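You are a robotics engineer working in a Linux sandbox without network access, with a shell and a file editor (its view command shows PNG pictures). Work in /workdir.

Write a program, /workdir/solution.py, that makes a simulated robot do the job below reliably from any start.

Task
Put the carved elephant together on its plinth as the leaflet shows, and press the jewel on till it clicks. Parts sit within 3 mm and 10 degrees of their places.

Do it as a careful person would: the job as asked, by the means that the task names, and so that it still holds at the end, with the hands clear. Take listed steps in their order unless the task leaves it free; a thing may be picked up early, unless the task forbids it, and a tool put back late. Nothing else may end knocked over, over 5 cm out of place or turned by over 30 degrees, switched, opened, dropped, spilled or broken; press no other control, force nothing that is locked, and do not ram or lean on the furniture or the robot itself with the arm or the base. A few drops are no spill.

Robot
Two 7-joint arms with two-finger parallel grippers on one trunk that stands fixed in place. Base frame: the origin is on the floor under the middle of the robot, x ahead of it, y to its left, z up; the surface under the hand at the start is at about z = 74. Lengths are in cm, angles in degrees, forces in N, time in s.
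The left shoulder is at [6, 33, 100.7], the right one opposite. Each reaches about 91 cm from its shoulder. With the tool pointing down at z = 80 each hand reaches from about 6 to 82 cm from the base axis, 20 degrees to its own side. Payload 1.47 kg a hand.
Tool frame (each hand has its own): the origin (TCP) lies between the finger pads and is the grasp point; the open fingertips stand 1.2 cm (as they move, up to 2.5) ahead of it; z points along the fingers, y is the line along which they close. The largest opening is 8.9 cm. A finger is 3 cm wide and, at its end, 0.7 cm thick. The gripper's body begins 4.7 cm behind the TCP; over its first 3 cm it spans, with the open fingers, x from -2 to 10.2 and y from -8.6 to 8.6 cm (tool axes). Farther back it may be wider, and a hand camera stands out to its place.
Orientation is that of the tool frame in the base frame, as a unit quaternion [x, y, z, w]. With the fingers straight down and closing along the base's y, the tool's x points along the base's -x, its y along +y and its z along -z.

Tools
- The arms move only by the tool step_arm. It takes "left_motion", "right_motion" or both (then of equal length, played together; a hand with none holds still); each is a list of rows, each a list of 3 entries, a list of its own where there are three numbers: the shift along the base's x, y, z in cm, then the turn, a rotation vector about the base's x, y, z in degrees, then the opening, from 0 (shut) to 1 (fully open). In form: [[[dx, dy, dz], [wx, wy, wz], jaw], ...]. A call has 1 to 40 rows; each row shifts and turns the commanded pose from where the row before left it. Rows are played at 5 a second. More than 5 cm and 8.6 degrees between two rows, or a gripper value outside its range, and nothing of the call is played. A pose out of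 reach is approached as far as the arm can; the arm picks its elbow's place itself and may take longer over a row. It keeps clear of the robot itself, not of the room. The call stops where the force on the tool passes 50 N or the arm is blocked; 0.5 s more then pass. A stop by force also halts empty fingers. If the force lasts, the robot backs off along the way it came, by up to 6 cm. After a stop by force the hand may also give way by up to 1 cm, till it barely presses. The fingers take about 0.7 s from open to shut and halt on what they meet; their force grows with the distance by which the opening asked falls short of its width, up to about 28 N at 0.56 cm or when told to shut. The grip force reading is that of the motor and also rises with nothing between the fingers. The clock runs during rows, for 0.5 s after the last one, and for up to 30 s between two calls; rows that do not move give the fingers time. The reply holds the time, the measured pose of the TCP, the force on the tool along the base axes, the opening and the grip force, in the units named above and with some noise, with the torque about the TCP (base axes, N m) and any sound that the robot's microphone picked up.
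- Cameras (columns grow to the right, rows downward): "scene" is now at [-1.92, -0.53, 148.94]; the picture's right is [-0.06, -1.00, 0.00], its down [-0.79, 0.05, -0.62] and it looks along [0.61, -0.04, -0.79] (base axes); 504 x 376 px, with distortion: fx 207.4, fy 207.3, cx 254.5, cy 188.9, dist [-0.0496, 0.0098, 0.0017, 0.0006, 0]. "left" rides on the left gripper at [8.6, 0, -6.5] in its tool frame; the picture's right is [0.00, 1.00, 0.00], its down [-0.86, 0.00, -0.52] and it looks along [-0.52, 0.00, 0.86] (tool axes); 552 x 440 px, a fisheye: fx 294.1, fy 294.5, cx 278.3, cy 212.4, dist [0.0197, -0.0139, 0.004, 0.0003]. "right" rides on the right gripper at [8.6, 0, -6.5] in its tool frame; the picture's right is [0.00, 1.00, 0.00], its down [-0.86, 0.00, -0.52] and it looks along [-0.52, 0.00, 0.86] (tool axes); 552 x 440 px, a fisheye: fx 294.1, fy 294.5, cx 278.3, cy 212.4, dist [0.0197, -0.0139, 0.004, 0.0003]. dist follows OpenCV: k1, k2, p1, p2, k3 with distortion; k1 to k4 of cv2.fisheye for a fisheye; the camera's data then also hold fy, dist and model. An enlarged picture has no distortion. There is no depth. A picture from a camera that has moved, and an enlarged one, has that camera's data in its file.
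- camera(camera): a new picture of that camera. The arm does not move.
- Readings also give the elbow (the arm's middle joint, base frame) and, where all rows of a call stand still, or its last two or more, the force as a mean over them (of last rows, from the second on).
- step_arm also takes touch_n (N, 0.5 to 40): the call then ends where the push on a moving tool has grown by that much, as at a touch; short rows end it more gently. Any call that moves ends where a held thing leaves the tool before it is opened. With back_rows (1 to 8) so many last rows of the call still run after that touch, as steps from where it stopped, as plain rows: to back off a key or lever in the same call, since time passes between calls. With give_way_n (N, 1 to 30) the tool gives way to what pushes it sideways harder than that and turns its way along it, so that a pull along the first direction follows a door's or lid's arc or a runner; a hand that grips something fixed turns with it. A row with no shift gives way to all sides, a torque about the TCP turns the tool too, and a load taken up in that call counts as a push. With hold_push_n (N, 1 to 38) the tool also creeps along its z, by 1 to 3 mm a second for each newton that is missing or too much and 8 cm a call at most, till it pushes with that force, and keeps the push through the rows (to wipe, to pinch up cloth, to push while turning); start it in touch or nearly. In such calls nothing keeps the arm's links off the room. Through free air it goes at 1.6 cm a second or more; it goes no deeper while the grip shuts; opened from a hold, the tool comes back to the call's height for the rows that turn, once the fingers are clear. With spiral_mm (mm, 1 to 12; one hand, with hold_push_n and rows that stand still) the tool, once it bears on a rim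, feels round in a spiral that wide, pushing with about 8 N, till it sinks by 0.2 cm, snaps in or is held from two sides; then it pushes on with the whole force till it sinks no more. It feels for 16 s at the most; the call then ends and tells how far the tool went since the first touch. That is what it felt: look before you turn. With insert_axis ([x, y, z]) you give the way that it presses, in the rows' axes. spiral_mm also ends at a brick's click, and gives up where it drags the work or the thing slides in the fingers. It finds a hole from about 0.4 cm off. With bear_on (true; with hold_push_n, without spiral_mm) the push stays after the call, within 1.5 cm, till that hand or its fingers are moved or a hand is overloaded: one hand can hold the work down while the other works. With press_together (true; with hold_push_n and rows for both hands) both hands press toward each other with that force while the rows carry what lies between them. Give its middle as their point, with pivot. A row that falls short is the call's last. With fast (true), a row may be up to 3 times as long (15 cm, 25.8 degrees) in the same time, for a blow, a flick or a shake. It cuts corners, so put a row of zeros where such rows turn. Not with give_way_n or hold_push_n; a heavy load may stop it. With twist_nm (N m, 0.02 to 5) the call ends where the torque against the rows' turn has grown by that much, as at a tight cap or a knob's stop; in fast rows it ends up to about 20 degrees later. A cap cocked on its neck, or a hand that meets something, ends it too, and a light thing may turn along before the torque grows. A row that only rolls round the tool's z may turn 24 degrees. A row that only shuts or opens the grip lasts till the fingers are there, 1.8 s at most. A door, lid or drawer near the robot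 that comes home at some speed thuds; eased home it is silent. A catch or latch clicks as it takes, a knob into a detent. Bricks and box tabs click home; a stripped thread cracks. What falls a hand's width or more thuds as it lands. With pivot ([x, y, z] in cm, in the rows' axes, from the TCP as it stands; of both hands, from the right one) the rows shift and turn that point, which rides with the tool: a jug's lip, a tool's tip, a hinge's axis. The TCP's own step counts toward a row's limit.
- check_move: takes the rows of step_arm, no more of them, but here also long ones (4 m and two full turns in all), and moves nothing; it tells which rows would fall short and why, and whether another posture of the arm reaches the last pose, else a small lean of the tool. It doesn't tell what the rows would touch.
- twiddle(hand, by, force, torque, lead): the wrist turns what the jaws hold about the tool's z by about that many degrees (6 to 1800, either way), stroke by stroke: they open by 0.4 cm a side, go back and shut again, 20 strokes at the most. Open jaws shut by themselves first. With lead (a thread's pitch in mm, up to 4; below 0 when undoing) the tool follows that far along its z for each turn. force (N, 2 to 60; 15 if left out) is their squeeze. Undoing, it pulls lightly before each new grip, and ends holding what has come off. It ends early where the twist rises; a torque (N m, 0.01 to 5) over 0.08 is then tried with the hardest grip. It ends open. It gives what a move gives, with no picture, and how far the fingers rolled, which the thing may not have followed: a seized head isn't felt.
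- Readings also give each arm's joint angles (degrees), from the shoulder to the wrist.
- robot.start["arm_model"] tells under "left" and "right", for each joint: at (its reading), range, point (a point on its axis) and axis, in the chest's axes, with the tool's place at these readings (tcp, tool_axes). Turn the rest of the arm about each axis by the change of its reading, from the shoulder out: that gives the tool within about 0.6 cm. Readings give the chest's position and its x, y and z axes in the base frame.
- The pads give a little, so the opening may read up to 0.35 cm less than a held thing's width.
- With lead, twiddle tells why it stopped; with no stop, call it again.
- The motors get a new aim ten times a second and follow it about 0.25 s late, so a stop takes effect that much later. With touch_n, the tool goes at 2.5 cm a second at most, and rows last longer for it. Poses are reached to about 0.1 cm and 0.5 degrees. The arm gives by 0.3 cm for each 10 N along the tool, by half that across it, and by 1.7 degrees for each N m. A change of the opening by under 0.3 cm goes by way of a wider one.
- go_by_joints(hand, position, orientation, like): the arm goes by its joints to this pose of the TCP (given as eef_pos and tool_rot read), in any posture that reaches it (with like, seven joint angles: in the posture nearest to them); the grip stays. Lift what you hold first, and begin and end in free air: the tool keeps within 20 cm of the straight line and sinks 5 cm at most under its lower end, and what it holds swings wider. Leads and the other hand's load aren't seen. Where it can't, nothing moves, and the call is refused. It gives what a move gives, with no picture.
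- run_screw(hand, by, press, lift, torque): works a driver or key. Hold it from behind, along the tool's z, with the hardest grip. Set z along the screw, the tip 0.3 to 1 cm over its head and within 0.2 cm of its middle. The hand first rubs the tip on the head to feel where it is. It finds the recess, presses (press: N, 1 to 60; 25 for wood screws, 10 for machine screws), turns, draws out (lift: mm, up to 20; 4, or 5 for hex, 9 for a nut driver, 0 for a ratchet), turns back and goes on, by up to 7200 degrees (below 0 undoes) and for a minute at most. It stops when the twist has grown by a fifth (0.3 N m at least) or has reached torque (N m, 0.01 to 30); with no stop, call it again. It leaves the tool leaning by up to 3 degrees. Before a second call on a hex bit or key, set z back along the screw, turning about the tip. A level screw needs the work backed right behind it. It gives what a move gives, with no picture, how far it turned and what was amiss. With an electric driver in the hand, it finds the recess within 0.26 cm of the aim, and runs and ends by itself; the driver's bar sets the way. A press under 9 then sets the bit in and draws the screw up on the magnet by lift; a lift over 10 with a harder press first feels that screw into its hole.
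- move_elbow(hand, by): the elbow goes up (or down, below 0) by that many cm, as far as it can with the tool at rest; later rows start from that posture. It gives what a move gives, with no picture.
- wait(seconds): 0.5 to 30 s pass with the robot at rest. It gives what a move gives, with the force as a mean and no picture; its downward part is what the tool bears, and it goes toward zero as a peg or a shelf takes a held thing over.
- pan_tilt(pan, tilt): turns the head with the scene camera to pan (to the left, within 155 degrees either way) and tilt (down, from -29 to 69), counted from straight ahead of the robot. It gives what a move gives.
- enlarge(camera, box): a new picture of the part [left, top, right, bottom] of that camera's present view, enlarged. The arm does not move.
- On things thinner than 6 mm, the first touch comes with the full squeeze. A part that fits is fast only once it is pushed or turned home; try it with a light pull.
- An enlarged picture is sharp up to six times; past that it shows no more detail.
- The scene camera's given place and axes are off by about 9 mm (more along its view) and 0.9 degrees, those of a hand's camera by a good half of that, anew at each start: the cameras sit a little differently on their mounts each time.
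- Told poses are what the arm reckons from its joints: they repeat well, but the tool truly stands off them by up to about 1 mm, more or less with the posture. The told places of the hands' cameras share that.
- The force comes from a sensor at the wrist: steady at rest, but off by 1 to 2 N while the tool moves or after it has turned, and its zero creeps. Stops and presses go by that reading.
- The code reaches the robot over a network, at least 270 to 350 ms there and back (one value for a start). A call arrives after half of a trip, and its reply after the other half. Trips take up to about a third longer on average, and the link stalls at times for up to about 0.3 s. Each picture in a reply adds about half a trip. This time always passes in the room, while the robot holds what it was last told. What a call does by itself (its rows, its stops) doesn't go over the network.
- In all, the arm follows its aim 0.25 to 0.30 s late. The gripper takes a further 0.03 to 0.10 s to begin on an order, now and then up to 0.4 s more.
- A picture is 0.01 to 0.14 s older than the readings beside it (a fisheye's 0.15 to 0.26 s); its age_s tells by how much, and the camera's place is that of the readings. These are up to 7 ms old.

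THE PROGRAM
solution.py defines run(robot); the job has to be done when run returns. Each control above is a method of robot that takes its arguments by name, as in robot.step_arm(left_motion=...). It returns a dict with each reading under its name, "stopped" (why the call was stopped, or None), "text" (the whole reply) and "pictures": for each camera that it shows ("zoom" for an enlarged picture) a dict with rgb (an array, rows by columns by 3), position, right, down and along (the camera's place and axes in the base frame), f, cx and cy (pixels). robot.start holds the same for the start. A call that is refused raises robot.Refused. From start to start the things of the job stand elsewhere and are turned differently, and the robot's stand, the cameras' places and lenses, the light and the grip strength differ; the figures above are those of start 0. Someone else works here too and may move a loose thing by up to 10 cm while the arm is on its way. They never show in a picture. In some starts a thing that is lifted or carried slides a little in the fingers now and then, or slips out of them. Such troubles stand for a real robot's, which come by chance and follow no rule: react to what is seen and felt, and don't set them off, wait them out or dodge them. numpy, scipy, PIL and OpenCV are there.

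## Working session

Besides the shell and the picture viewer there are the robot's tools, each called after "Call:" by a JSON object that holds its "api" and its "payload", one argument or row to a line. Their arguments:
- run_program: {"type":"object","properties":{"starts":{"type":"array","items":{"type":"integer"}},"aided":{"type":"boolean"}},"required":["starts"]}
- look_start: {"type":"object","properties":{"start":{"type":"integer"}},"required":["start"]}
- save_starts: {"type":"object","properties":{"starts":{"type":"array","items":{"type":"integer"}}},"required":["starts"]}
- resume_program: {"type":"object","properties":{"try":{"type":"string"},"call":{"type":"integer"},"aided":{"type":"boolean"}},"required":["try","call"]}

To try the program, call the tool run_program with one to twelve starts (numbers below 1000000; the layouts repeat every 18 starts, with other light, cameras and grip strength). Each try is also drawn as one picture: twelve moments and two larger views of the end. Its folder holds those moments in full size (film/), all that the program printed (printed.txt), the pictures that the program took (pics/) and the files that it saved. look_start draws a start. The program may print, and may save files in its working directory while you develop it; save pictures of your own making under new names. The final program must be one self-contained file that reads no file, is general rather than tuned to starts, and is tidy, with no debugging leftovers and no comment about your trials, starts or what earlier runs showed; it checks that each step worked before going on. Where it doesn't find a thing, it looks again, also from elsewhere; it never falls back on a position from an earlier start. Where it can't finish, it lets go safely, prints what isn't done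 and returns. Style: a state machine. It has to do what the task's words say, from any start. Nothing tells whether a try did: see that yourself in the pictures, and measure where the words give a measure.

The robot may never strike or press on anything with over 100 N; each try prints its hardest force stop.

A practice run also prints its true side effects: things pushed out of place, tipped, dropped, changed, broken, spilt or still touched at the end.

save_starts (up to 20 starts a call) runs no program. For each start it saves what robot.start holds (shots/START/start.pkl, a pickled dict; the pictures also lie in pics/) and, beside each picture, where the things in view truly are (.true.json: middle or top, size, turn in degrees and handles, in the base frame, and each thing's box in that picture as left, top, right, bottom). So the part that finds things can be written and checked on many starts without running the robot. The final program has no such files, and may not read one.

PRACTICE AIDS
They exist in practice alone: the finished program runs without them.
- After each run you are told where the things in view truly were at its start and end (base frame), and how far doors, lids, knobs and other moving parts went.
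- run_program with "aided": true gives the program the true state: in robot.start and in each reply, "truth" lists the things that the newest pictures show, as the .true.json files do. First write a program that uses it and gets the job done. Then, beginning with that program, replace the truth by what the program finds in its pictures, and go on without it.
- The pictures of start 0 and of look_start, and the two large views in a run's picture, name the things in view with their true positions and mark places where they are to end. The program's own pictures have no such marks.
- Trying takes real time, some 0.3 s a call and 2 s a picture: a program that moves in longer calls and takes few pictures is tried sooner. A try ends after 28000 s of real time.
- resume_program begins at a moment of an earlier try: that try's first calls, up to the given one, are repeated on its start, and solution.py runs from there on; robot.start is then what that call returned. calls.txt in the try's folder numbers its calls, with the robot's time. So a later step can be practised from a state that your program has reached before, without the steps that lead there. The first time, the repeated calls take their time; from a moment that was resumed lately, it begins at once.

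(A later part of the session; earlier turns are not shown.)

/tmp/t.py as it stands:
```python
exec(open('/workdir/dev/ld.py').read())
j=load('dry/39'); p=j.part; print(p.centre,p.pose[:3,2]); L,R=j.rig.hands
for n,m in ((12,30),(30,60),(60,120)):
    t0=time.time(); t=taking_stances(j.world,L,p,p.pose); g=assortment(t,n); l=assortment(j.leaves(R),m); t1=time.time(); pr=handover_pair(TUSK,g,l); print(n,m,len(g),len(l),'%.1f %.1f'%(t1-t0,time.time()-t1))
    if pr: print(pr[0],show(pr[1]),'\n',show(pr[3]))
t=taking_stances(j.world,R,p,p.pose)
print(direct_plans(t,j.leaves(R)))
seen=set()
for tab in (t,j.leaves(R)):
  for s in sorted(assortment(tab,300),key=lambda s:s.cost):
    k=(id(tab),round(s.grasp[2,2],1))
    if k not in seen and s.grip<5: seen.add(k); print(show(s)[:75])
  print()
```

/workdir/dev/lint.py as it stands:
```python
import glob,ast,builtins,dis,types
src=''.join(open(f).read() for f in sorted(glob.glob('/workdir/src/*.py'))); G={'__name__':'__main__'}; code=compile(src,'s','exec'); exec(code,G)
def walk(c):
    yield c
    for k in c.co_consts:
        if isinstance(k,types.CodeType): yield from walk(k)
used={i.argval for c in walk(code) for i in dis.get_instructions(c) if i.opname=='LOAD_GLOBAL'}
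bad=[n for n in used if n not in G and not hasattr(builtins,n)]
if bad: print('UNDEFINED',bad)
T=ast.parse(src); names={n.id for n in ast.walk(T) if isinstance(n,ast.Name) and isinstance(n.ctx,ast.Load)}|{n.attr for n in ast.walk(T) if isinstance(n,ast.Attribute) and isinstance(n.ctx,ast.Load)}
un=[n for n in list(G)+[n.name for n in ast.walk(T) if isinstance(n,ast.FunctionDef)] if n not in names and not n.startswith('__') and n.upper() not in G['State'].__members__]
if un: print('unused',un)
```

View /workdir/v/a.png

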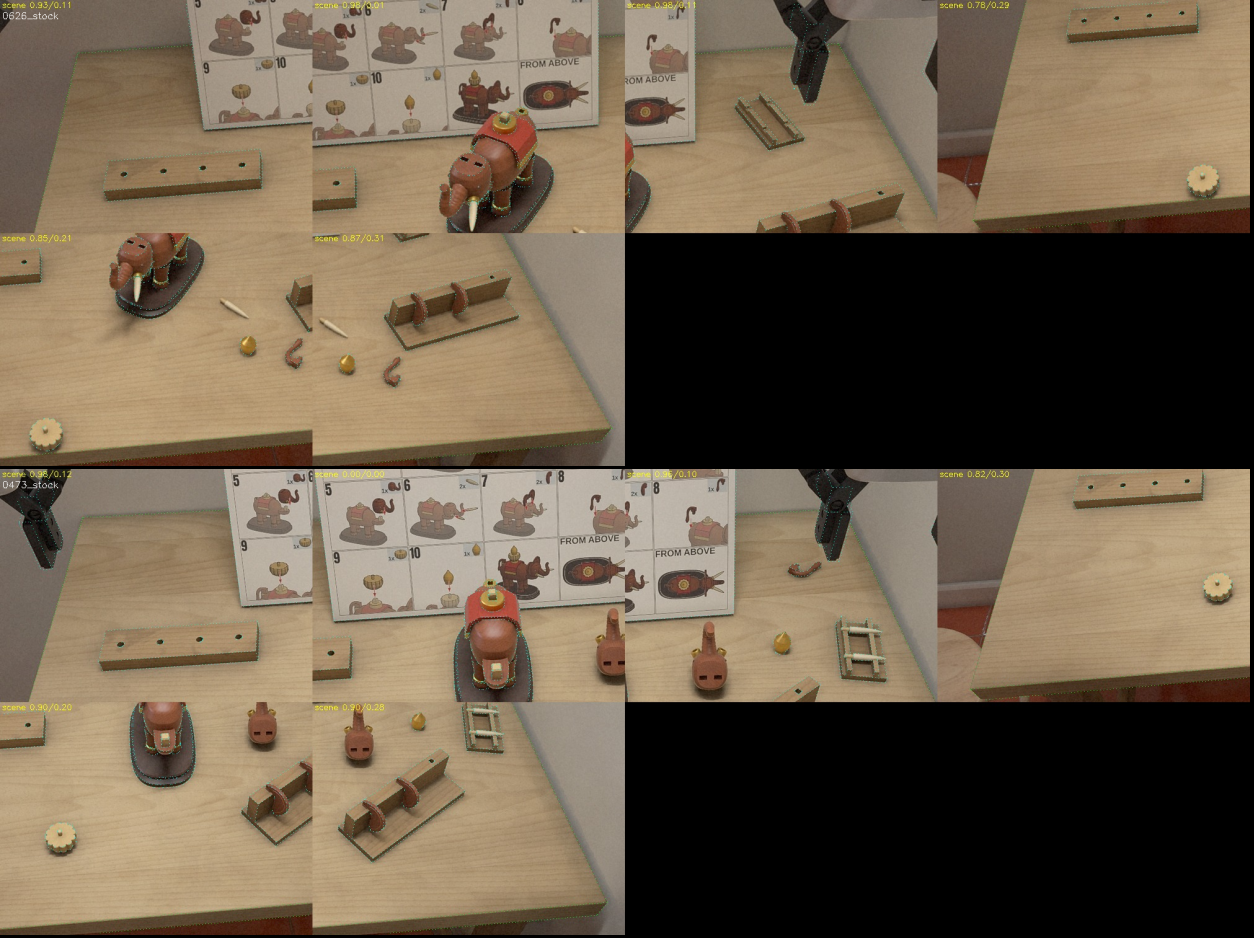

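```bash
cd /workdir && ls && ls src dev && wc -l src/*.py && cat mk.sh && cat v/t.py
```

```text
bang.sh
dev
lc.sh
lf.sh
lg.sh
mk.sh
pics
runs
sh.py
sh2.py
shots
solution.py
src
start0
tools
v
dev:
ba.py
dry.py
dv.py
e1.py
e2.py
e3.py
e4.py
e5.py
e6.py
ed.py
exp.py
fake.py
head_tab.py
hook.py
ld.py
lint.py
ortho0.py
picks.py
rect.py
rect2.py
slides.py
t1.py
t_arm.py
t_plan.py
t_search.py
t_stock.py
t_table.py
t_tusk.py
t_wall.py
tumble.py
tune.py
x_drop.py
xlib.py

src:
10_math.py
20_models.py
25_kinds.py
30_vision.py
35_search.py
40_arm.py
50_world.py
60_rig.py
70_eyes.py
80_job.py
   247 src/10_math.py
   156 src/20_models.py
   107 src/25_kinds.py
   237 src/30_vision.py
   165 src/35_search.py
   237 src/40_arm.py
   435 src/50_world.py
   138 src/60_rig.py
   342 src/70_eyes.py
   622 src/80_job.py
  2686 total
#!/bin/bash
# mk.sh [resume pickle|-] [stop step] [stop state]: development build
cd /workdir; cat src/*.py dev/hook.py > solution.py
R=None; [ -n "$1" ] && [ "$1" != - ] && R="'$1'"; S=None; [ -n "$2" ] && S="('$2','$3')"
echo "RESUME=$R; STOP=$S" >> solution.py; python3 -m py_compile solution.py; rm -rf __pycache__
python3 dev/lint.py
exec(open('/workdir/dev/ld.py').read())
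_sheet=lambda *a,**k:None; _LOG=open('/dev/null','w')
def calls(run,a,b): return [int(l.split()[0]) for l in open('/workdir/runs/'+run+'/calls.txt') if 'enlarge' in l and a<int(l.split()[0])<=b]
for s in sys.argv[2:]:
    s,name=s.split(':'); name=name.replace('left','left ear').replace('right','right tusk'); run='034_start'+s; T=open('/workdir/runs/%s/log.txt'%run).read(); T=T[T.index('TEST DROP '+name):]; K={k.name:k for k in Eyes.STOCK}[name.split()[-1]]
    c=int(re.search(r'(\d+) +\S+ SEEK',T)[1]); j=load('%s/s%04d_SEEK'%(run,c)); e=int(re.search(r'(\d+) +\S+ +stock',T)[1])
    if sys.argv[1]=='stock':
        V=views_of(j,run,calls(run,c,e)); t0=time.time()
        for v in V: v.spheres=NO_BALLS
        j.eyes.review(V); old=list(j.world.things); j.eyes.take_stock(V,True)
        print(s,[(t.kind.name,t.centre,t.pose[2,:3]*-1,np.round(support(V,t,j.world.known()),2)) for t in j.world.things if t not in old],'%.0fs'%(time.time()-t0),flush=True)
    else:
        m=re.search(r'(\d+) +\S+ LOCATE',T); c=int(m[1]); e=int(re.search(r'(\d+) +\S+ +fit',T[m.end():])[1]); j=load('%s/s%04d_LOCATE'%(run,c)); p=j.part; keep=p.kind.perches; p.kind.perches=()
        for h in j.rig.hands: h.tool.local=shift(0,0,200)
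        st=Study(j.eyes,p,[resting_slack(p)],p.centre,5); st.views=views_of(j,run,calls(run,c,e)); t0=time.time(); st.fit(.8); a=st.support(p); j.eyes.reconsider(st)
        print(s,p.kind.name,len(st.views),np.round(a,2),'->',np.round(st.support(p),2),p.centre,-p.pose[2,:3],'%.0fs'%(time.time()-t0),flush=True); p.kind.perches=keep
```

```bash
cd /workdir && cat src/35_search.py src/70_eyes.py
```

```text
class Finder:
    """Slides the outline of a kind of thing over the edges that no known thing accounts for."""
    SECTORS = 16

    def __init__(self, view, kind, known, middle):
        self.view, self.kind = view, kind
        self.shrink = min(1.0, max(2.5 / kind.step, 4) / view.scale(middle))
        self.colours = cv2.resize(view.colours, None, fx=self.shrink, fy=self.shrink, interpolation=cv2.INTER_AREA)
        self.look = np.array(LOOKS[kind.shape.materials[0]])
        self.vivid = self.look[1:].max() > 1
        self.free = ~self.covered(known)
        if self.vivid:
            self.free &= self.tinted(known[0])
        self.maps = {}

    def cells(self, points):
        return np.clip((self.view.project(points) + 0.5) * self.shrink, -1e4, 1e4).astype(np.int32)

    def covered(self, known):
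        mask = np.zeros(self.colours.shape[:2], np.uint8)
        for thing in known:
            cells = self.cells(apply(self.view.pose(thing), thing.shape.points))
            if thing.kind is not TABLE and np.abs(cells).max() < 1e4:
                pieces = np.split(cells, np.cumsum([len(piece) for piece in thing.shape.pieces]))
                for material, corners in zip(thing.shape.materials, pieces):
                    if not self.vivid or material == "paper" or max(LOOKS[material]) > 1:
                        cv2.fillConvexPoly(mask, cv2.convexHull(corners), 1)
        return cv2.dilate(mask, np.ones((5, 5))) > 0

    def tinted(self, table):
        """Where the picture has the sought hue, judged against that of the table."""
        spots = apply(table.pose, grid(*[np.linspace(-1, 1, 40)] * 2, [0]) * TABLE_HALF)
        columns, rows = self.cells(spots[self.view.contains(self.view.project(spots), 2 / self.shrink)]).T
        samples = self.colours[rows, columns][self.free[rows, columns]]
        plain = np.median(samples if len(samples) > 10 else self.colours.reshape(-1, 3), axis=0)
        hue = (self.colours - plain)[..., 1:] @ unit(self.look[1:])
        return cv2.dilate(np.uint8(hue > 0.35), np.ones((7, 7))) > 0

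    def edge_distance(self, contrast, sectors, cells):
        """Distance from the cells to the nearest edge with that contrast and direction."""
        signed = length(contrast) > 0.45 and self.kind is not TABLE
        key = tuple(contrast) if signed else None
        if key not in self.maps:
            image = self.colours @ np.float32(unit(contrast) if signed else X + Z * (self.kind is TABLE))
            strength, angle = cv2.cartToPolar(*(cv2.Sobel(image, -1, k, 1 - k, scale=0.25) for k in (1, 0)))
            strong = self.free & (strength > 0.09 + 0.13 * signed * min(length(contrast), 1.5))
            sector = np.where(strong, angle * self.SECTORS / (2 * np.pi) % self.SECTORS, self.SECTORS).astype(np.uint8)
            count = self.SECTORS if signed else self.SECTORS // 2
            others = [np.uint8(np.append((k - np.arange(self.SECTORS)) % count > 1, 1)) for k in range(count)]
            self.maps[key] = np.array([cv2.distanceTransform(o[sector], cv2.DIST_L2, 3) for o in others]).clip(0, 1e4)
        maps = self.maps[key]
        inside = np.clip(cells, 0, np.array(maps.shape[:0:-1]) - 1)
        return maps[sectors % len(maps), inside[..., 1], inside[..., 0]] + np.abs(cells - inside) @ (1, 1)

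    def rate(self, pose, places):
        """How well the thing, in this pose shifted to each of the nearby places, fits the edges."""
        middle = places.mean(0)
        scale = self.view.scale(middle)
        spacing = self.kind.shape.radius * scale / 6
        outline = self.view.outline(Thing(self.kind, shift(*middle) @ pose), [], spacing, margin=-np.inf)
        sectors = np.round(np.arctan2(*outline.normals.T[::-1]) * self.SECTORS / (2 * np.pi)).astype(int)
        cells = self.cells(outline.points + (places - middle)[:, None])
        total = np.zeros(len(places))
        for contrast in set(map(tuple, outline.contrasts)):
            rows = (outline.contrasts == contrast).all(1)
            distance = self.edge_distance(contrast, sectors[rows], cells[:, rows])
            total += np.exp(-(distance / (0.7 * self.kind.step * scale * self.shrink)) ** 2).sum(1)
        return total / max(len(sectors), 1)

    def guesses(self, poses, places):
        """The best (score, pose) for each pose in each patch of the places that has edges all round."""
        centres = self.cells(places + apply(poses[0], self.kind.shape.centre))
        reach = self.kind.shape.radius * self.view.scale(places) * self.shrink
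        edges = self.edge_distance(-self.look, np.arange(self.SECTORS)[:, None], centres)
        places = places[(edges < reach).sum(0) >= 7]
        patches = np.floor(places[:, :2] / (7 + self.kind.shape.radius)) @ (1, 1000)
        for patch, pose in itertools.product(np.unique(patches), poses):
            scores = self.rate(pose, places[patches == patch])
            yield scores.max(), shift(*places[patches == patch][scores.argmax()]) @ pose


def resting_slack(thing, along=1.0, yaw=10.0, flat=False):
    """Slack for a loose thing.  Unless it is upright, flat or in its holder it may be leaning on something."""
    if thing.parent and thing.parent.kind in BERTHS:
        _, berths, play = BERTHS[thing.parent.kind]
        return Slack(thing, play, min(berths, key=lambda berth: length(berth[:3, 3] - thing.local[:3, 3])))
    axis, is_round = thing.pose[:3, 2], thing.kind.period == ROUND
    if angle_between(axis, Z) < 2:
        deviations = along, along, 0.02, 0.1, 0.1, 0.01 if is_round else yaw
    elif flat:
        deviations = along, along, 0.02, 0.1, 0.1, yaw
    else:
        deviations = along, along, 0.25, 0.01 if is_round else 6.0, 6.0, yaw
    frame = shift(*thing.centre) @ turn(Z, np.degrees(np.arctan2(axis[1], axis[0])))
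    return Slack(thing, deviations, frame=inverse(thing.pose) @ frame)


def leaning_slack(thing):
    """Slack for a part that may have come to rest on or against another."""
    return Slack(thing, (0.7, 0.7, 0.4, 10, 10, 10), frame=inverse(thing.pose) @ shift(*thing.centre))


def overlap(thing, others):
    """How deep a thing sticks in the others."""
    skin = apply(thing.pose, np.vstack([thing.shape.skin, [piece.mean(0) for piece in thing.shape.pieces]]))
    return -min([0] + [other.shape.distance(apply(inverse(other.pose), skin), 0.1).min() for other in others])


def settle(views, group, scene):
    """Fits a loose thing with what rides on it: at rest, or leaning if that is much better.  Tells how well it fits."""
    thing = group[0]

    def fitted(slack):
        match(views, group, [slack], scene, 1.5 * thing.kind.step)
        score, share = support(views, thing, scene)
        return score * min(1, 0.55 + share)

    resting = fitted(resting_slack(thing))
    if thing.kind.grips and thing.bottom < TABLE_HEIGHT - 0.7:
        return 0.0
    if resting > 0.72 or not thing.kind.grips:
        return resting
    level, middle = thing.local, thing.centre
    leaning = fitted(leaning_slack(thing)) - 0.08
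    change = thing.local @ inverse(level)
    if leaning < resting or thing.bottom < TABLE_HEIGHT - 0.7:
        thing.local = level
    elif angle_between(change[:3, 2], Z) < 7:
        thing.local = shift(*thing.centre[:2], middle[2]) @ turn(Z, heading(change)) @ shifted(level, -middle)
        fitted(resting_slack(thing))
    return max(resting, leaning)


def search(views, kind, poses, places, known, count=1, enough=0.55, riders=(), phantoms=()):
    """Up to so many things that the views show in about one of the poses, shifted to one of the places.

    The known things begin with the table.  Riders, each (kind, local pose), are what stands on the sought thing.
    A thing needs more support at the place of a phantom, which was seen there before and then was not.
    """
    centres = places + apply(poses[0], kind.shape.centre)
    margins = np.array([view.margin(view.project(centres)) for view in views])
    guesses = []
    for number, view in enumerate(views):
        share = places[(margins.argmax(0) == number) & (margins.max(0) > 0)]
        if len(share):
            guesses += Finder(view, kind, known, share.mean(0)).guesses(poses, share)
    tried = {}
    for guess, pose in sorted(guesses, key=lambda g: -g[0]):
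        thing = Thing(kind, pose)
        if len(tried) == 4 + 3 * count or guess < 0.25:
            break
        rivals = [score for other, score in tried.items() if length(thing.centre - other.centre) < 2]
        if len(rivals) < 4 and max(rivals, default=0) < 0.8 and overlap(thing, known) < 1.2:
            seeing = [view for view in views if view.contains(view.project(thing.centre), -20)]
            group = [thing] + [Thing(*rider, thing) for rider in riders]
            tried[thing] = settle(seeing, group, known + group)
            tried[thing] -= 0.12 * sum(other.kind is kind and length(other.centre - thing.centre) < 1.5
                                       for other in phantoms)
    found = []
    for thing in sorted(tried, key=tried.get, reverse=True):
        if tried[thing] > enough and overlap(thing, known + found) < 0.4:
            found.append(thing)
    return found[:count]


# ----------------------------------------------------------------- looking

def leverage(thing, point, slacks):
    """How a thing shifts at a point, and how it turns, for each freedom of the slacks."""
    table = np.zeros((6, len(slacks), 6))
    for column, slack in enumerate(slacks):
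        if thing is not None and thing.rides_on(slack.thing):
            frame = slack.thing.pose @ slack.frame
            table[:3, column, :3] = table[3:, column, 3:] = frame[:3, :3]
            table[:3, column, 3:] = np.radians(np.cross(frame[:3, :3].T, point - frame[:3, 3]).T)
    return table.reshape(6, -1)


class Study:
    """Gathers views till it is clear where a subject is, by itself or against a reference.

    The first of the slacks is the subject's own.
    """
    BEARINGS = [(azimuth, elevation) for elevation in (12, 30, 50, 72) for azimuth in range(-135, 136, 30)]

    def __init__(self, eyes, subject, slacks, point, radius, reference=None):
        self.eyes, self.world = eyes, eyes.world
        self.subject, self.reference, self.slacks, self.point, self.radius = subject, reference, slacks, point, radius
        self.things = [slack.thing for slack in slacks if slack.thing.kind]
        self.views, self.information = [], np.diag(np.concatenate([slack.deviations for slack in slacks]) ** -2.0)

    def promise(self, view):
        """The information on the slacks that a view gives."""
        slacks = self.slacks + [Slack(view.wobble, view.camera.wobble)]
        matrix = np.diag(np.concatenate([np.zeros(6 * len(self.slacks)), slacks[-1].deviations ** -2.0]))
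        scale = view.scale(self.point)
        for thing in self.things:
            if length(thing.centre - self.point) < self.radius + thing.shape.radius:
                outline = view.outline(thing, self.world.scene(), 0.4 * scale)
                table = sensitivity(view, thing, outline, slacks) / (0.07 * scale + 1.2)
                table *= np.where(length(outline.contrasts) > 0.3, 1, 0.4)[:, None]
                matrix += table.T @ table * min(1, 40 / max(len(table), 1), len(table) / 12)
        return matrix[:-6, :-6] - matrix[:-6, -6:] @ np.linalg.solve(matrix[-6:, -6:], matrix[-6:, :-6])

    def doubt(self, more=0):
        """The expected error (cm) in the worst direction; turns count as at the end of a short lever."""
        table = leverage(self.subject, self.point, self.slacks) - leverage(self.reference, self.point, self.slacks)
        axis = self.subject.pose[:3, 2] * (self.subject.kind.period == ROUND)
        table[3:] = 0.03 * (np.eye(3) - np.outer(axis, axis)) @ table[3:]
        return np.sqrt(np.linalg.eigvalsh(table @ np.linalg.solve(self.information + more, table.T))[-1])

    def look(self, camera):
        """Adds a picture by the camera as it stands, if the subject is in its sight."""
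        foreseen = self.eyes.imagine(camera, camera.lens.pose[:3, 3], self.point, self.radius)
        if foreseen.outline(self.subject, self.world.scene(), 6).share > 0.15:
            view = self.eyes.look(camera, self.point, self.radius)
            if view:
                self.views.append(view)
                self.information = self.information + self.promise(view)

    def look_from_elsewhere(self, hand):
        """Takes a free hand to a handy place where its camera helps much.  Tells whether there is such a place."""
        doubts, options = [], []
        for azimuth, elevation in self.BEARINGS:
            direction = apply(turn(Z, azimuth) @ turn(Y, elevation), X)
            foreseen = self.eyes.imagine(hand.camera, self.point - 28 * direction, self.point, self.radius, hand)
            more = self.promise(foreseen)
            doubts.append((self.doubt(more) + 0.1 * self.doubt(more - 0.9 * self.information), direction))
        for doubt, direction in sorted(doubts, key=by_score):
            if len(options) < 16:
                options += [(cost + 5 * np.log(doubt), posture)
                            for cost, posture in self.eyes.vantages(hand, self.point, direction)]
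        if not self.eyes.take_vantage(hand, options):
            return False
        self.look(hand.camera)
        return True

    def fit(self, reach):
        wobbles = [Slack(view.wobble, view.camera.wobble, np.eye(4)) for view in self.views]
        match(self.views, self.things, self.slacks + wobbles, self.world.scene(), reach)

    def cast_about(self, offsets, reach=0.8):
        """Where the subject fits poorly, fits it again from each offset of its slack and keeps the best."""
        subject, own = self.subject, self.slacks[0]
        score, share = self.support(subject)
        if score > 0.7 or share == 0 or self.doubt() > 0.15:
            return self
        tried = [(score + 0.08, subject.local)]
        for six in offsets:
            subject.local = own.rest @ untwist(six) @ inverse(own.frame)
            slack = Slack(subject, 2 * own.deviations, frame=own.frame)
            match(self.views, [subject], [slack], self.world.scene(), reach)
            fit, seen = self.support(subject)
            tried.append((fit * min(1, 1.5 * seen / share), subject.local))
            if tried[-1][0] > 0.8:
                break
        subject.local = max(tried, key=by_score)[1]
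        own.rest = subject.local @ own.frame
        self.fit(0.3)
        return self

    def support(self, thing):
        return support(self.views, thing, self.world.scene())

    def refutes(self, thing):
        score, share = self.support(thing)
        return score < 0.45 and share > 0.25

    def pursue(self, cameras, helper, tolerance, reach):
        """Looks with the cameras as they stand, then with the helping hand from elsewhere if doubt remains."""
        for camera in cameras:
            self.look(camera)
        for _ in range(2):
            if helper is None or self.doubt() < tolerance or not self.look_from_elsewhere(helper):
                break
        self.fit(reach)
        return self


class Eyes:
    """Takes pictures with the three cameras and keeps the world's things up to date."""
    STOCK = {PLINTH: 1, SADDLE: 1, BODY: 1, HEAD: 1, LEG: 4, JEWEL: 1, CUP: 1,
             EAR_HOLDER: 1, LEG_HOLDER: 1, TUSK_REST: 1, EAR: 2, TUSK: 2, TAIL: 1}

    def __init__(self, rig):
        self.rig, self.world, self.head, self.phantoms = rig, rig.world, None, []

    def screens(self, *hands):
        """Balls round all of the arms but their fingers."""
        return np.vstack([hand.balls()[-hand.bulk:] for hand in hands])

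    def imagine(self, camera, eye, point, radius, moved=None):
        """The view of a point that a camera would have from some place, with one hand out of the picture."""
        lens = Thing(local=swing(Z, point - eye), parent=Thing(local=shift(*eye)))
        focal = min(camera.size[1] / 2 * length(point - eye) / radius, 6 * camera.focal)
        hands = [hand for hand in self.rig.hands if hand is not moved]
        frozen = {moved.tool: shift(0, 0, 0)} if moved else {}
        return View(lens, focal, camera.size / 2, camera.size, None, frozen, self.screens(*hands), camera)

    def look(self, camera, point, radius):
        """An enlarged picture of a ball, or None if the camera faces away from it."""
        window = camera.window(point, radius)
        if window is None:
            return None
        self.rig.settle()
        picture = self.rig.ask("enlarge", camera=camera.name, box=window)["pictures"]["zoom"]
        return self.view(camera, picture, picture["rgb"])

    def view(self, camera, picture, rgb):
        if camera is not self.head:
            camera.carrier.local = told_pose(picture) @ inverse(camera.mount)
        frozen = {thing: thing.local for hand in self.rig.hands for thing in [hand.tool] + hand.fingers}
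        return View(camera.lens, picture["f"], (picture["cx"], picture["cy"]), rgb.shape[1::-1], rgb, frozen,
                    self.screens(*self.rig.hands), camera)

    def vantages(self, hand, point, direction, distances=(22, 28, 36)):
        """The best few postures, each after its cost, in which a hand's camera sees a point in that direction."""
        ray = shift(*point) @ swing(Z, direction)
        choices = grid(range(0, 360, 30), distances, (0, -20))
        lenses = np.array([ray @ turn(Z, roll) @ shift(0, 0, -far) @ turn(X, aim) for roll, far, aim in choices])
        others = hand.other.balls()
        postures, costs = self.world.postures(hand, lenses @ inverse(hand.camera.mount), others, haste=0.01)
        costs += 0.03 * choices[:, 1]
        rows = np.argsort(costs)[:min(np.isfinite(costs).sum(), 12)]
        rows = rows[self.world.arm_clearance(hand, postures[rows], others) > 2.6][:2]
        return list(zip(costs[rows], postures[rows]))

    def take_vantage(self, hand, options):
        """Takes a hand to the best of some vantages to which there is a short way.  Tells whether there is one."""
        for _, posture in sorted(options, key=by_score)[:10]:
            if len(self.world.way(hand, posture) or ()) in (1, 2):
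                self.rig.travel(hand, posture)
                return True
        return False

    def find_table(self, pan):
        """Turns the head and seeks the table and the leaflet.  The head's camera is tied to the table from then on."""
        self.rig.act("pan_tilt", pan=pan, tilt=50)
        picture = self.rig.ask("camera", camera="scene")["pictures"]["scene"]
        matrix = np.array([[picture["f"], 0, picture["cx"]], [0, picture["fy"], picture["cy"]], [0, 0, 1]])
        self.head = Camera("scene", picture, Thing(local=told_pose(picture)), wobble=(0.15, 0.1))
        whole = [self.view(self.head, picture, cv2.undistort(picture["rgb"], matrix, np.array(picture["dist"])))]
        ahead = LEAFLET.places(np.array([75, -5, TABLE_HEIGHT]), (25, 25, 0))
        leaflets = search(whole, LEAFLET, turns(Z, np.arange(-20, 21, 5)), ahead, [], enough=0.4)
        if not leaflets:
            raise Setback("the leaflet is not in sight")
        under = TABLE.places(leaflets[0].pose[:3, 3] - 7 * X, (9, 21, 0))
        tables = search(whole, TABLE, turns(Z, [-3, 0, 3]), under, [], enough=0.3)
        if not tables:
            raise Setback("the table is not in sight")
        table, leaflet = tables[0], leaflets[0]
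        tiles = self.tiles(table)
        for views, reach in ((whole, 3), (tiles, 1)):
            match(views, [table], [Slack(table, (2, 2, 1.5, 1, 1, 2))], leaflets, reach)
        self.head.carrier.put(self.head.carrier.pose, table)
        table.local = shift(*table.pose[:2, 3], TABLE_HEIGHT) @ turn(Z, heading(table.pose))
        leaflet.put(leaflet.pose, table)
        for views, reach in ((whole, 4), (whole + tiles, 1)):
            match(views, leaflets, [resting_slack(leaflet, 3)], tables, reach)
        self.world.table, self.world.things = table, leaflets
        return tiles

    def tiles(self, table):
        views = [self.look(self.head, spot, 16.5) for spot in apply(table.pose, grid((14, -17), (31, 0, -31), [0]))]
        return [view for view in views if view]

    def missing(self):
        return Counter(self.STOCK) - Counter(thing.kind for thing in self.world.things)

    def haunts(self, kind, thorough):
        """Pairs of poses and places in which a kind of thing is sought, the likelier first."""
        table = self.world.table.pose[:3, 3]
        if thorough or kind not in (EAR, TUSK):
            places = kind.places(table, TABLE_HALF)
            places = places[LEAFLET_ROOM.distance(apply(inverse(self.world.of(LEAFLET)[0].pose), places + Z), 1) > 0]
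            usual = kind.rests if kind is TAIL else kind.rests[:1]
            poses = kind.resting_poses(kind.rests + kind.perches if thorough else usual)
            yield poses, places
            if thorough and kind.grips:
                beside = self.world.clearance(np.insert(places + 3 * Z, 3, 0, axis=1)[:, None]) < FAR
                yield poses, np.vstack([places[beside] + up * Z for up in (0.7, 1.8)])

    def review(self, views):
        """Strikes out the things that are gone from their places, and tells whether there were any."""
        world, gone = self.world, []
        for thing in world.things:
            if thing.parent is None:
                gone.append(thing)
            elif thing.kind is not LEAFLET and thing.parent.kind in (TABLE, *BERTHS):
                score, share = support(views, thing, world.scene())
                if score < 0.6 and share > 0.4:
                    match(views, [thing], [resting_slack(thing, 0.3, 3)], world.scene(), 0.5)
                    if support(views, thing, world.scene())[0] < 0.5:
                        gone.append(thing)
        for thing in gone:
            if thing.kind is PLINTH:
                self.follow_plinth(views, thing)
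            else:
                world.things = [other for other in world.things if not other.rides_on(thing)]
                self.phantoms.append(thing)
        return bool(gone)

    def follow_plinth(self, views, plinth):
        """Seeks the plinth, with all that is on it, round the place where it was."""
        group = [thing for thing in self.world.things if thing.rides_on(plinth)]
        riders = [(thing.kind, inverse(plinth.pose) @ thing.pose) for thing in group if thing is not plinth]
        found = search(views, PLINTH, turns(Z, heading(plinth.pose) + np.arange(-84, 85, 12)),
                       PLINTH.places(plinth.pose[:3, 3], (14, 14, 0)), self.world.known(*group), riders=riders)
        if not found:
            raise Setback("the plinth is not in sight")
        plinth.put(found[0].pose, self.world.table)

    def scout(self, hands, kind, last_seen):
        """Looks down on the table with the hands' cameras till a thing turns up, first where the head cannot see."""
        spots = apply(self.world.table.pose, grid(np.arange(-30, 20, 2), np.arange(-44, 45, 2), [0.5]))
        eye, wanted = self.head.lens.pose[:3, 3], self.missing()[kind]
        odds = 0.03 + (length((spots - last_seen)[:, :2]) < 8)
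        for thing in self.world.known(*self.world.of(LEAFLET))[1:]:
            back = inverse(thing.pose)
            odds += np.isfinite(thing.shape.cast(apply(back, eye), unit(spots - eye) @ back[:3, :3].T)).any(1)
        neighbours = cdist(spots, spots) < 13
        while odds.sum() > 0.5 and self.missing()[kind] == wanted > 0:
            patch = neighbours[(neighbours @ odds).argmax()]
            spot = np.average(spots[patch], 0, odds[patch])
            odds[patch] = 0
            hand = min(hands, key=lambda h: length(h.arm.shoulder - spot))
            self.rig.park(hand.other)
            toward = swing(X, (spot - hand.arm.shoulder) * (1, 1, 0))
            for elevation in (88, 72, 55):
                if self.take_vantage(hand, self.vantages(hand, spot, apply(toward @ turn(Y, elevation), X), (34, 40))):
                    self.take_stock([self.look(hand.camera, spot, 16)], thorough=True)
                    break

    def take_stock(self, views, thorough):
        """Adds the missing things that the views show: first the plain ones, then those among or behind them."""
        for enough in (0.72, 0.6)[-len(self.missing()):]:
            for kind in self.missing():
                for poses, places in self.haunts(kind, thorough):
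                    count, known = self.missing()[kind], self.world.known()
                    if not count:
                        break
                    for thing in search(views, kind, poses, places, known, count, enough, phantoms=self.phantoms):
                        thing.put(thing.pose, self.world.table)
                        self.world.things.append(thing)
            self.fill_berths(views)

    def reconsider(self, study):
        """Seeks a loose part anew if close views do not bear it out well: at rest, and then any way up."""
        part, kind = study.subject, study.subject.kind
        score, known = study.support(part)[0], self.world.known(part)
        places = kind.places(np.append(part.centre[:2], self.world.table.pose[2, 3]), (3, 3, 0))
        for downs, good in ((kind.rests + kind.perches, 0.75), (ALL_ROUND, 0.62)):
            for view in study.views[-2:]:
                for found in search([view], kind, kind.resting_poses(downs), places, known) if score < good else ():
                    fit = settle(study.views, [found], known)
                    if fit > score + 0.05:
                        score = fit
                        part.put(found.pose, self.world.table)
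                        study.slacks[0] = resting_slack(part)

    def ground(self, study):
        """A part that is seen about on the table is on it, and a thin one that lies about flat lies so exactly."""
        part, table = study.subject, self.world.table.pose[2, 3]
        down = min((part.pose[:3, :3] @ unit(rest) for rest in part.kind.rests), key=lambda v: v[2])
        flat = angle_between(down, -Z) < 9 and part.centre[2] < table + THIN
        if flat:
            part.put(shift(*part.centre) @ swing(down, -Z) @ shifted(part.pose, -part.centre), part.parent)
        if flat or part.bottom < table + 0.35:
            part.put(shifted(part.pose, (table - part.bottom) * Z), part.parent)
        if flat:
            study.slacks[0] = resting_slack(part, flat=True)
            study.fit(0.3)

    def fill_berths(self, views):
        for holder in [thing for thing in self.world.things if thing.kind in BERTHS]:
            kind, berths, _ = BERTHS[holder.kind]
            for thing in [Thing(kind, berth, holder) for berth in berths]:
                if self.missing()[kind] and all(length(thing.centre - t.centre) > 2 for t in self.world.of(kind)):
                    match(views, [thing], [resting_slack(thing)], self.world.scene(), 0.15)
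                    if support(views, thing, self.world.scene())[0] > 0.5:
                        self.world.things.append(thing)

    def calibrate(self):
        """Finds how the cameras truly sit, by looking at the things round the plinth from several sides."""
        world, table, plinth = self.world, self.world.table, self.world.of(PLINTH)[0]
        marks = [thing for thing in world.things if angle_between(thing.pose[:3, 2], Z) < 1 and thing.parent is table]
        slacks = [Slack(table, (2, 2, 0.3, 0.02, 0.02, 1.5)), Slack(self.head.lens, (1, 0.7))]
        slacks += [resting_slack(thing, 0.4, 3) for thing in marks]
        views = self.tiles(table)
        for hand in self.rig.hands:
            slacks.append(Slack(hand.camera.lens, (0.5, 0.5, 0.9, 0.5, 0.5, 0.5), hand.camera.mount))
            toward = swing(X, (plinth.centre - hand.arm.shoulder) * (1, 1, 0))
            count = len(views)
            for azimuth, elevation, far in ((0, 65, 38), (-65, 45, 24), (65, 45, 24), (0, 30, 26), (0, 88, 22)):
                direction = apply(toward @ turn(Z, azimuth) @ turn(Y, elevation), X)
                if self.take_vantage(hand, self.vantages(hand, plinth.centre, direction, (far, far + 6))):
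                    views.append(self.look(hand.camera, plinth.centre, 0.5 * far))
                    reach = 1.2 if len(views) > count + 1 else 3.0
                    match(views[6:], marks, slacks[:1] + slacks[2 + len(marks):], world.scene(), reach)
            if len(views) < count + 3 or support(views[count:], plinth, world.scene())[0] < 0.5:
                raise Setback(f"the {hand.name} camera got no good views of the plinth")
            self.rig.park(hand)
        wobbles = [Slack(view.wobble, view.camera.wobble) for view in views if view.camera is not self.head]
        match(views, marks + [table], slacks + wobbles, world.scene(), 0.7)
        return views
```

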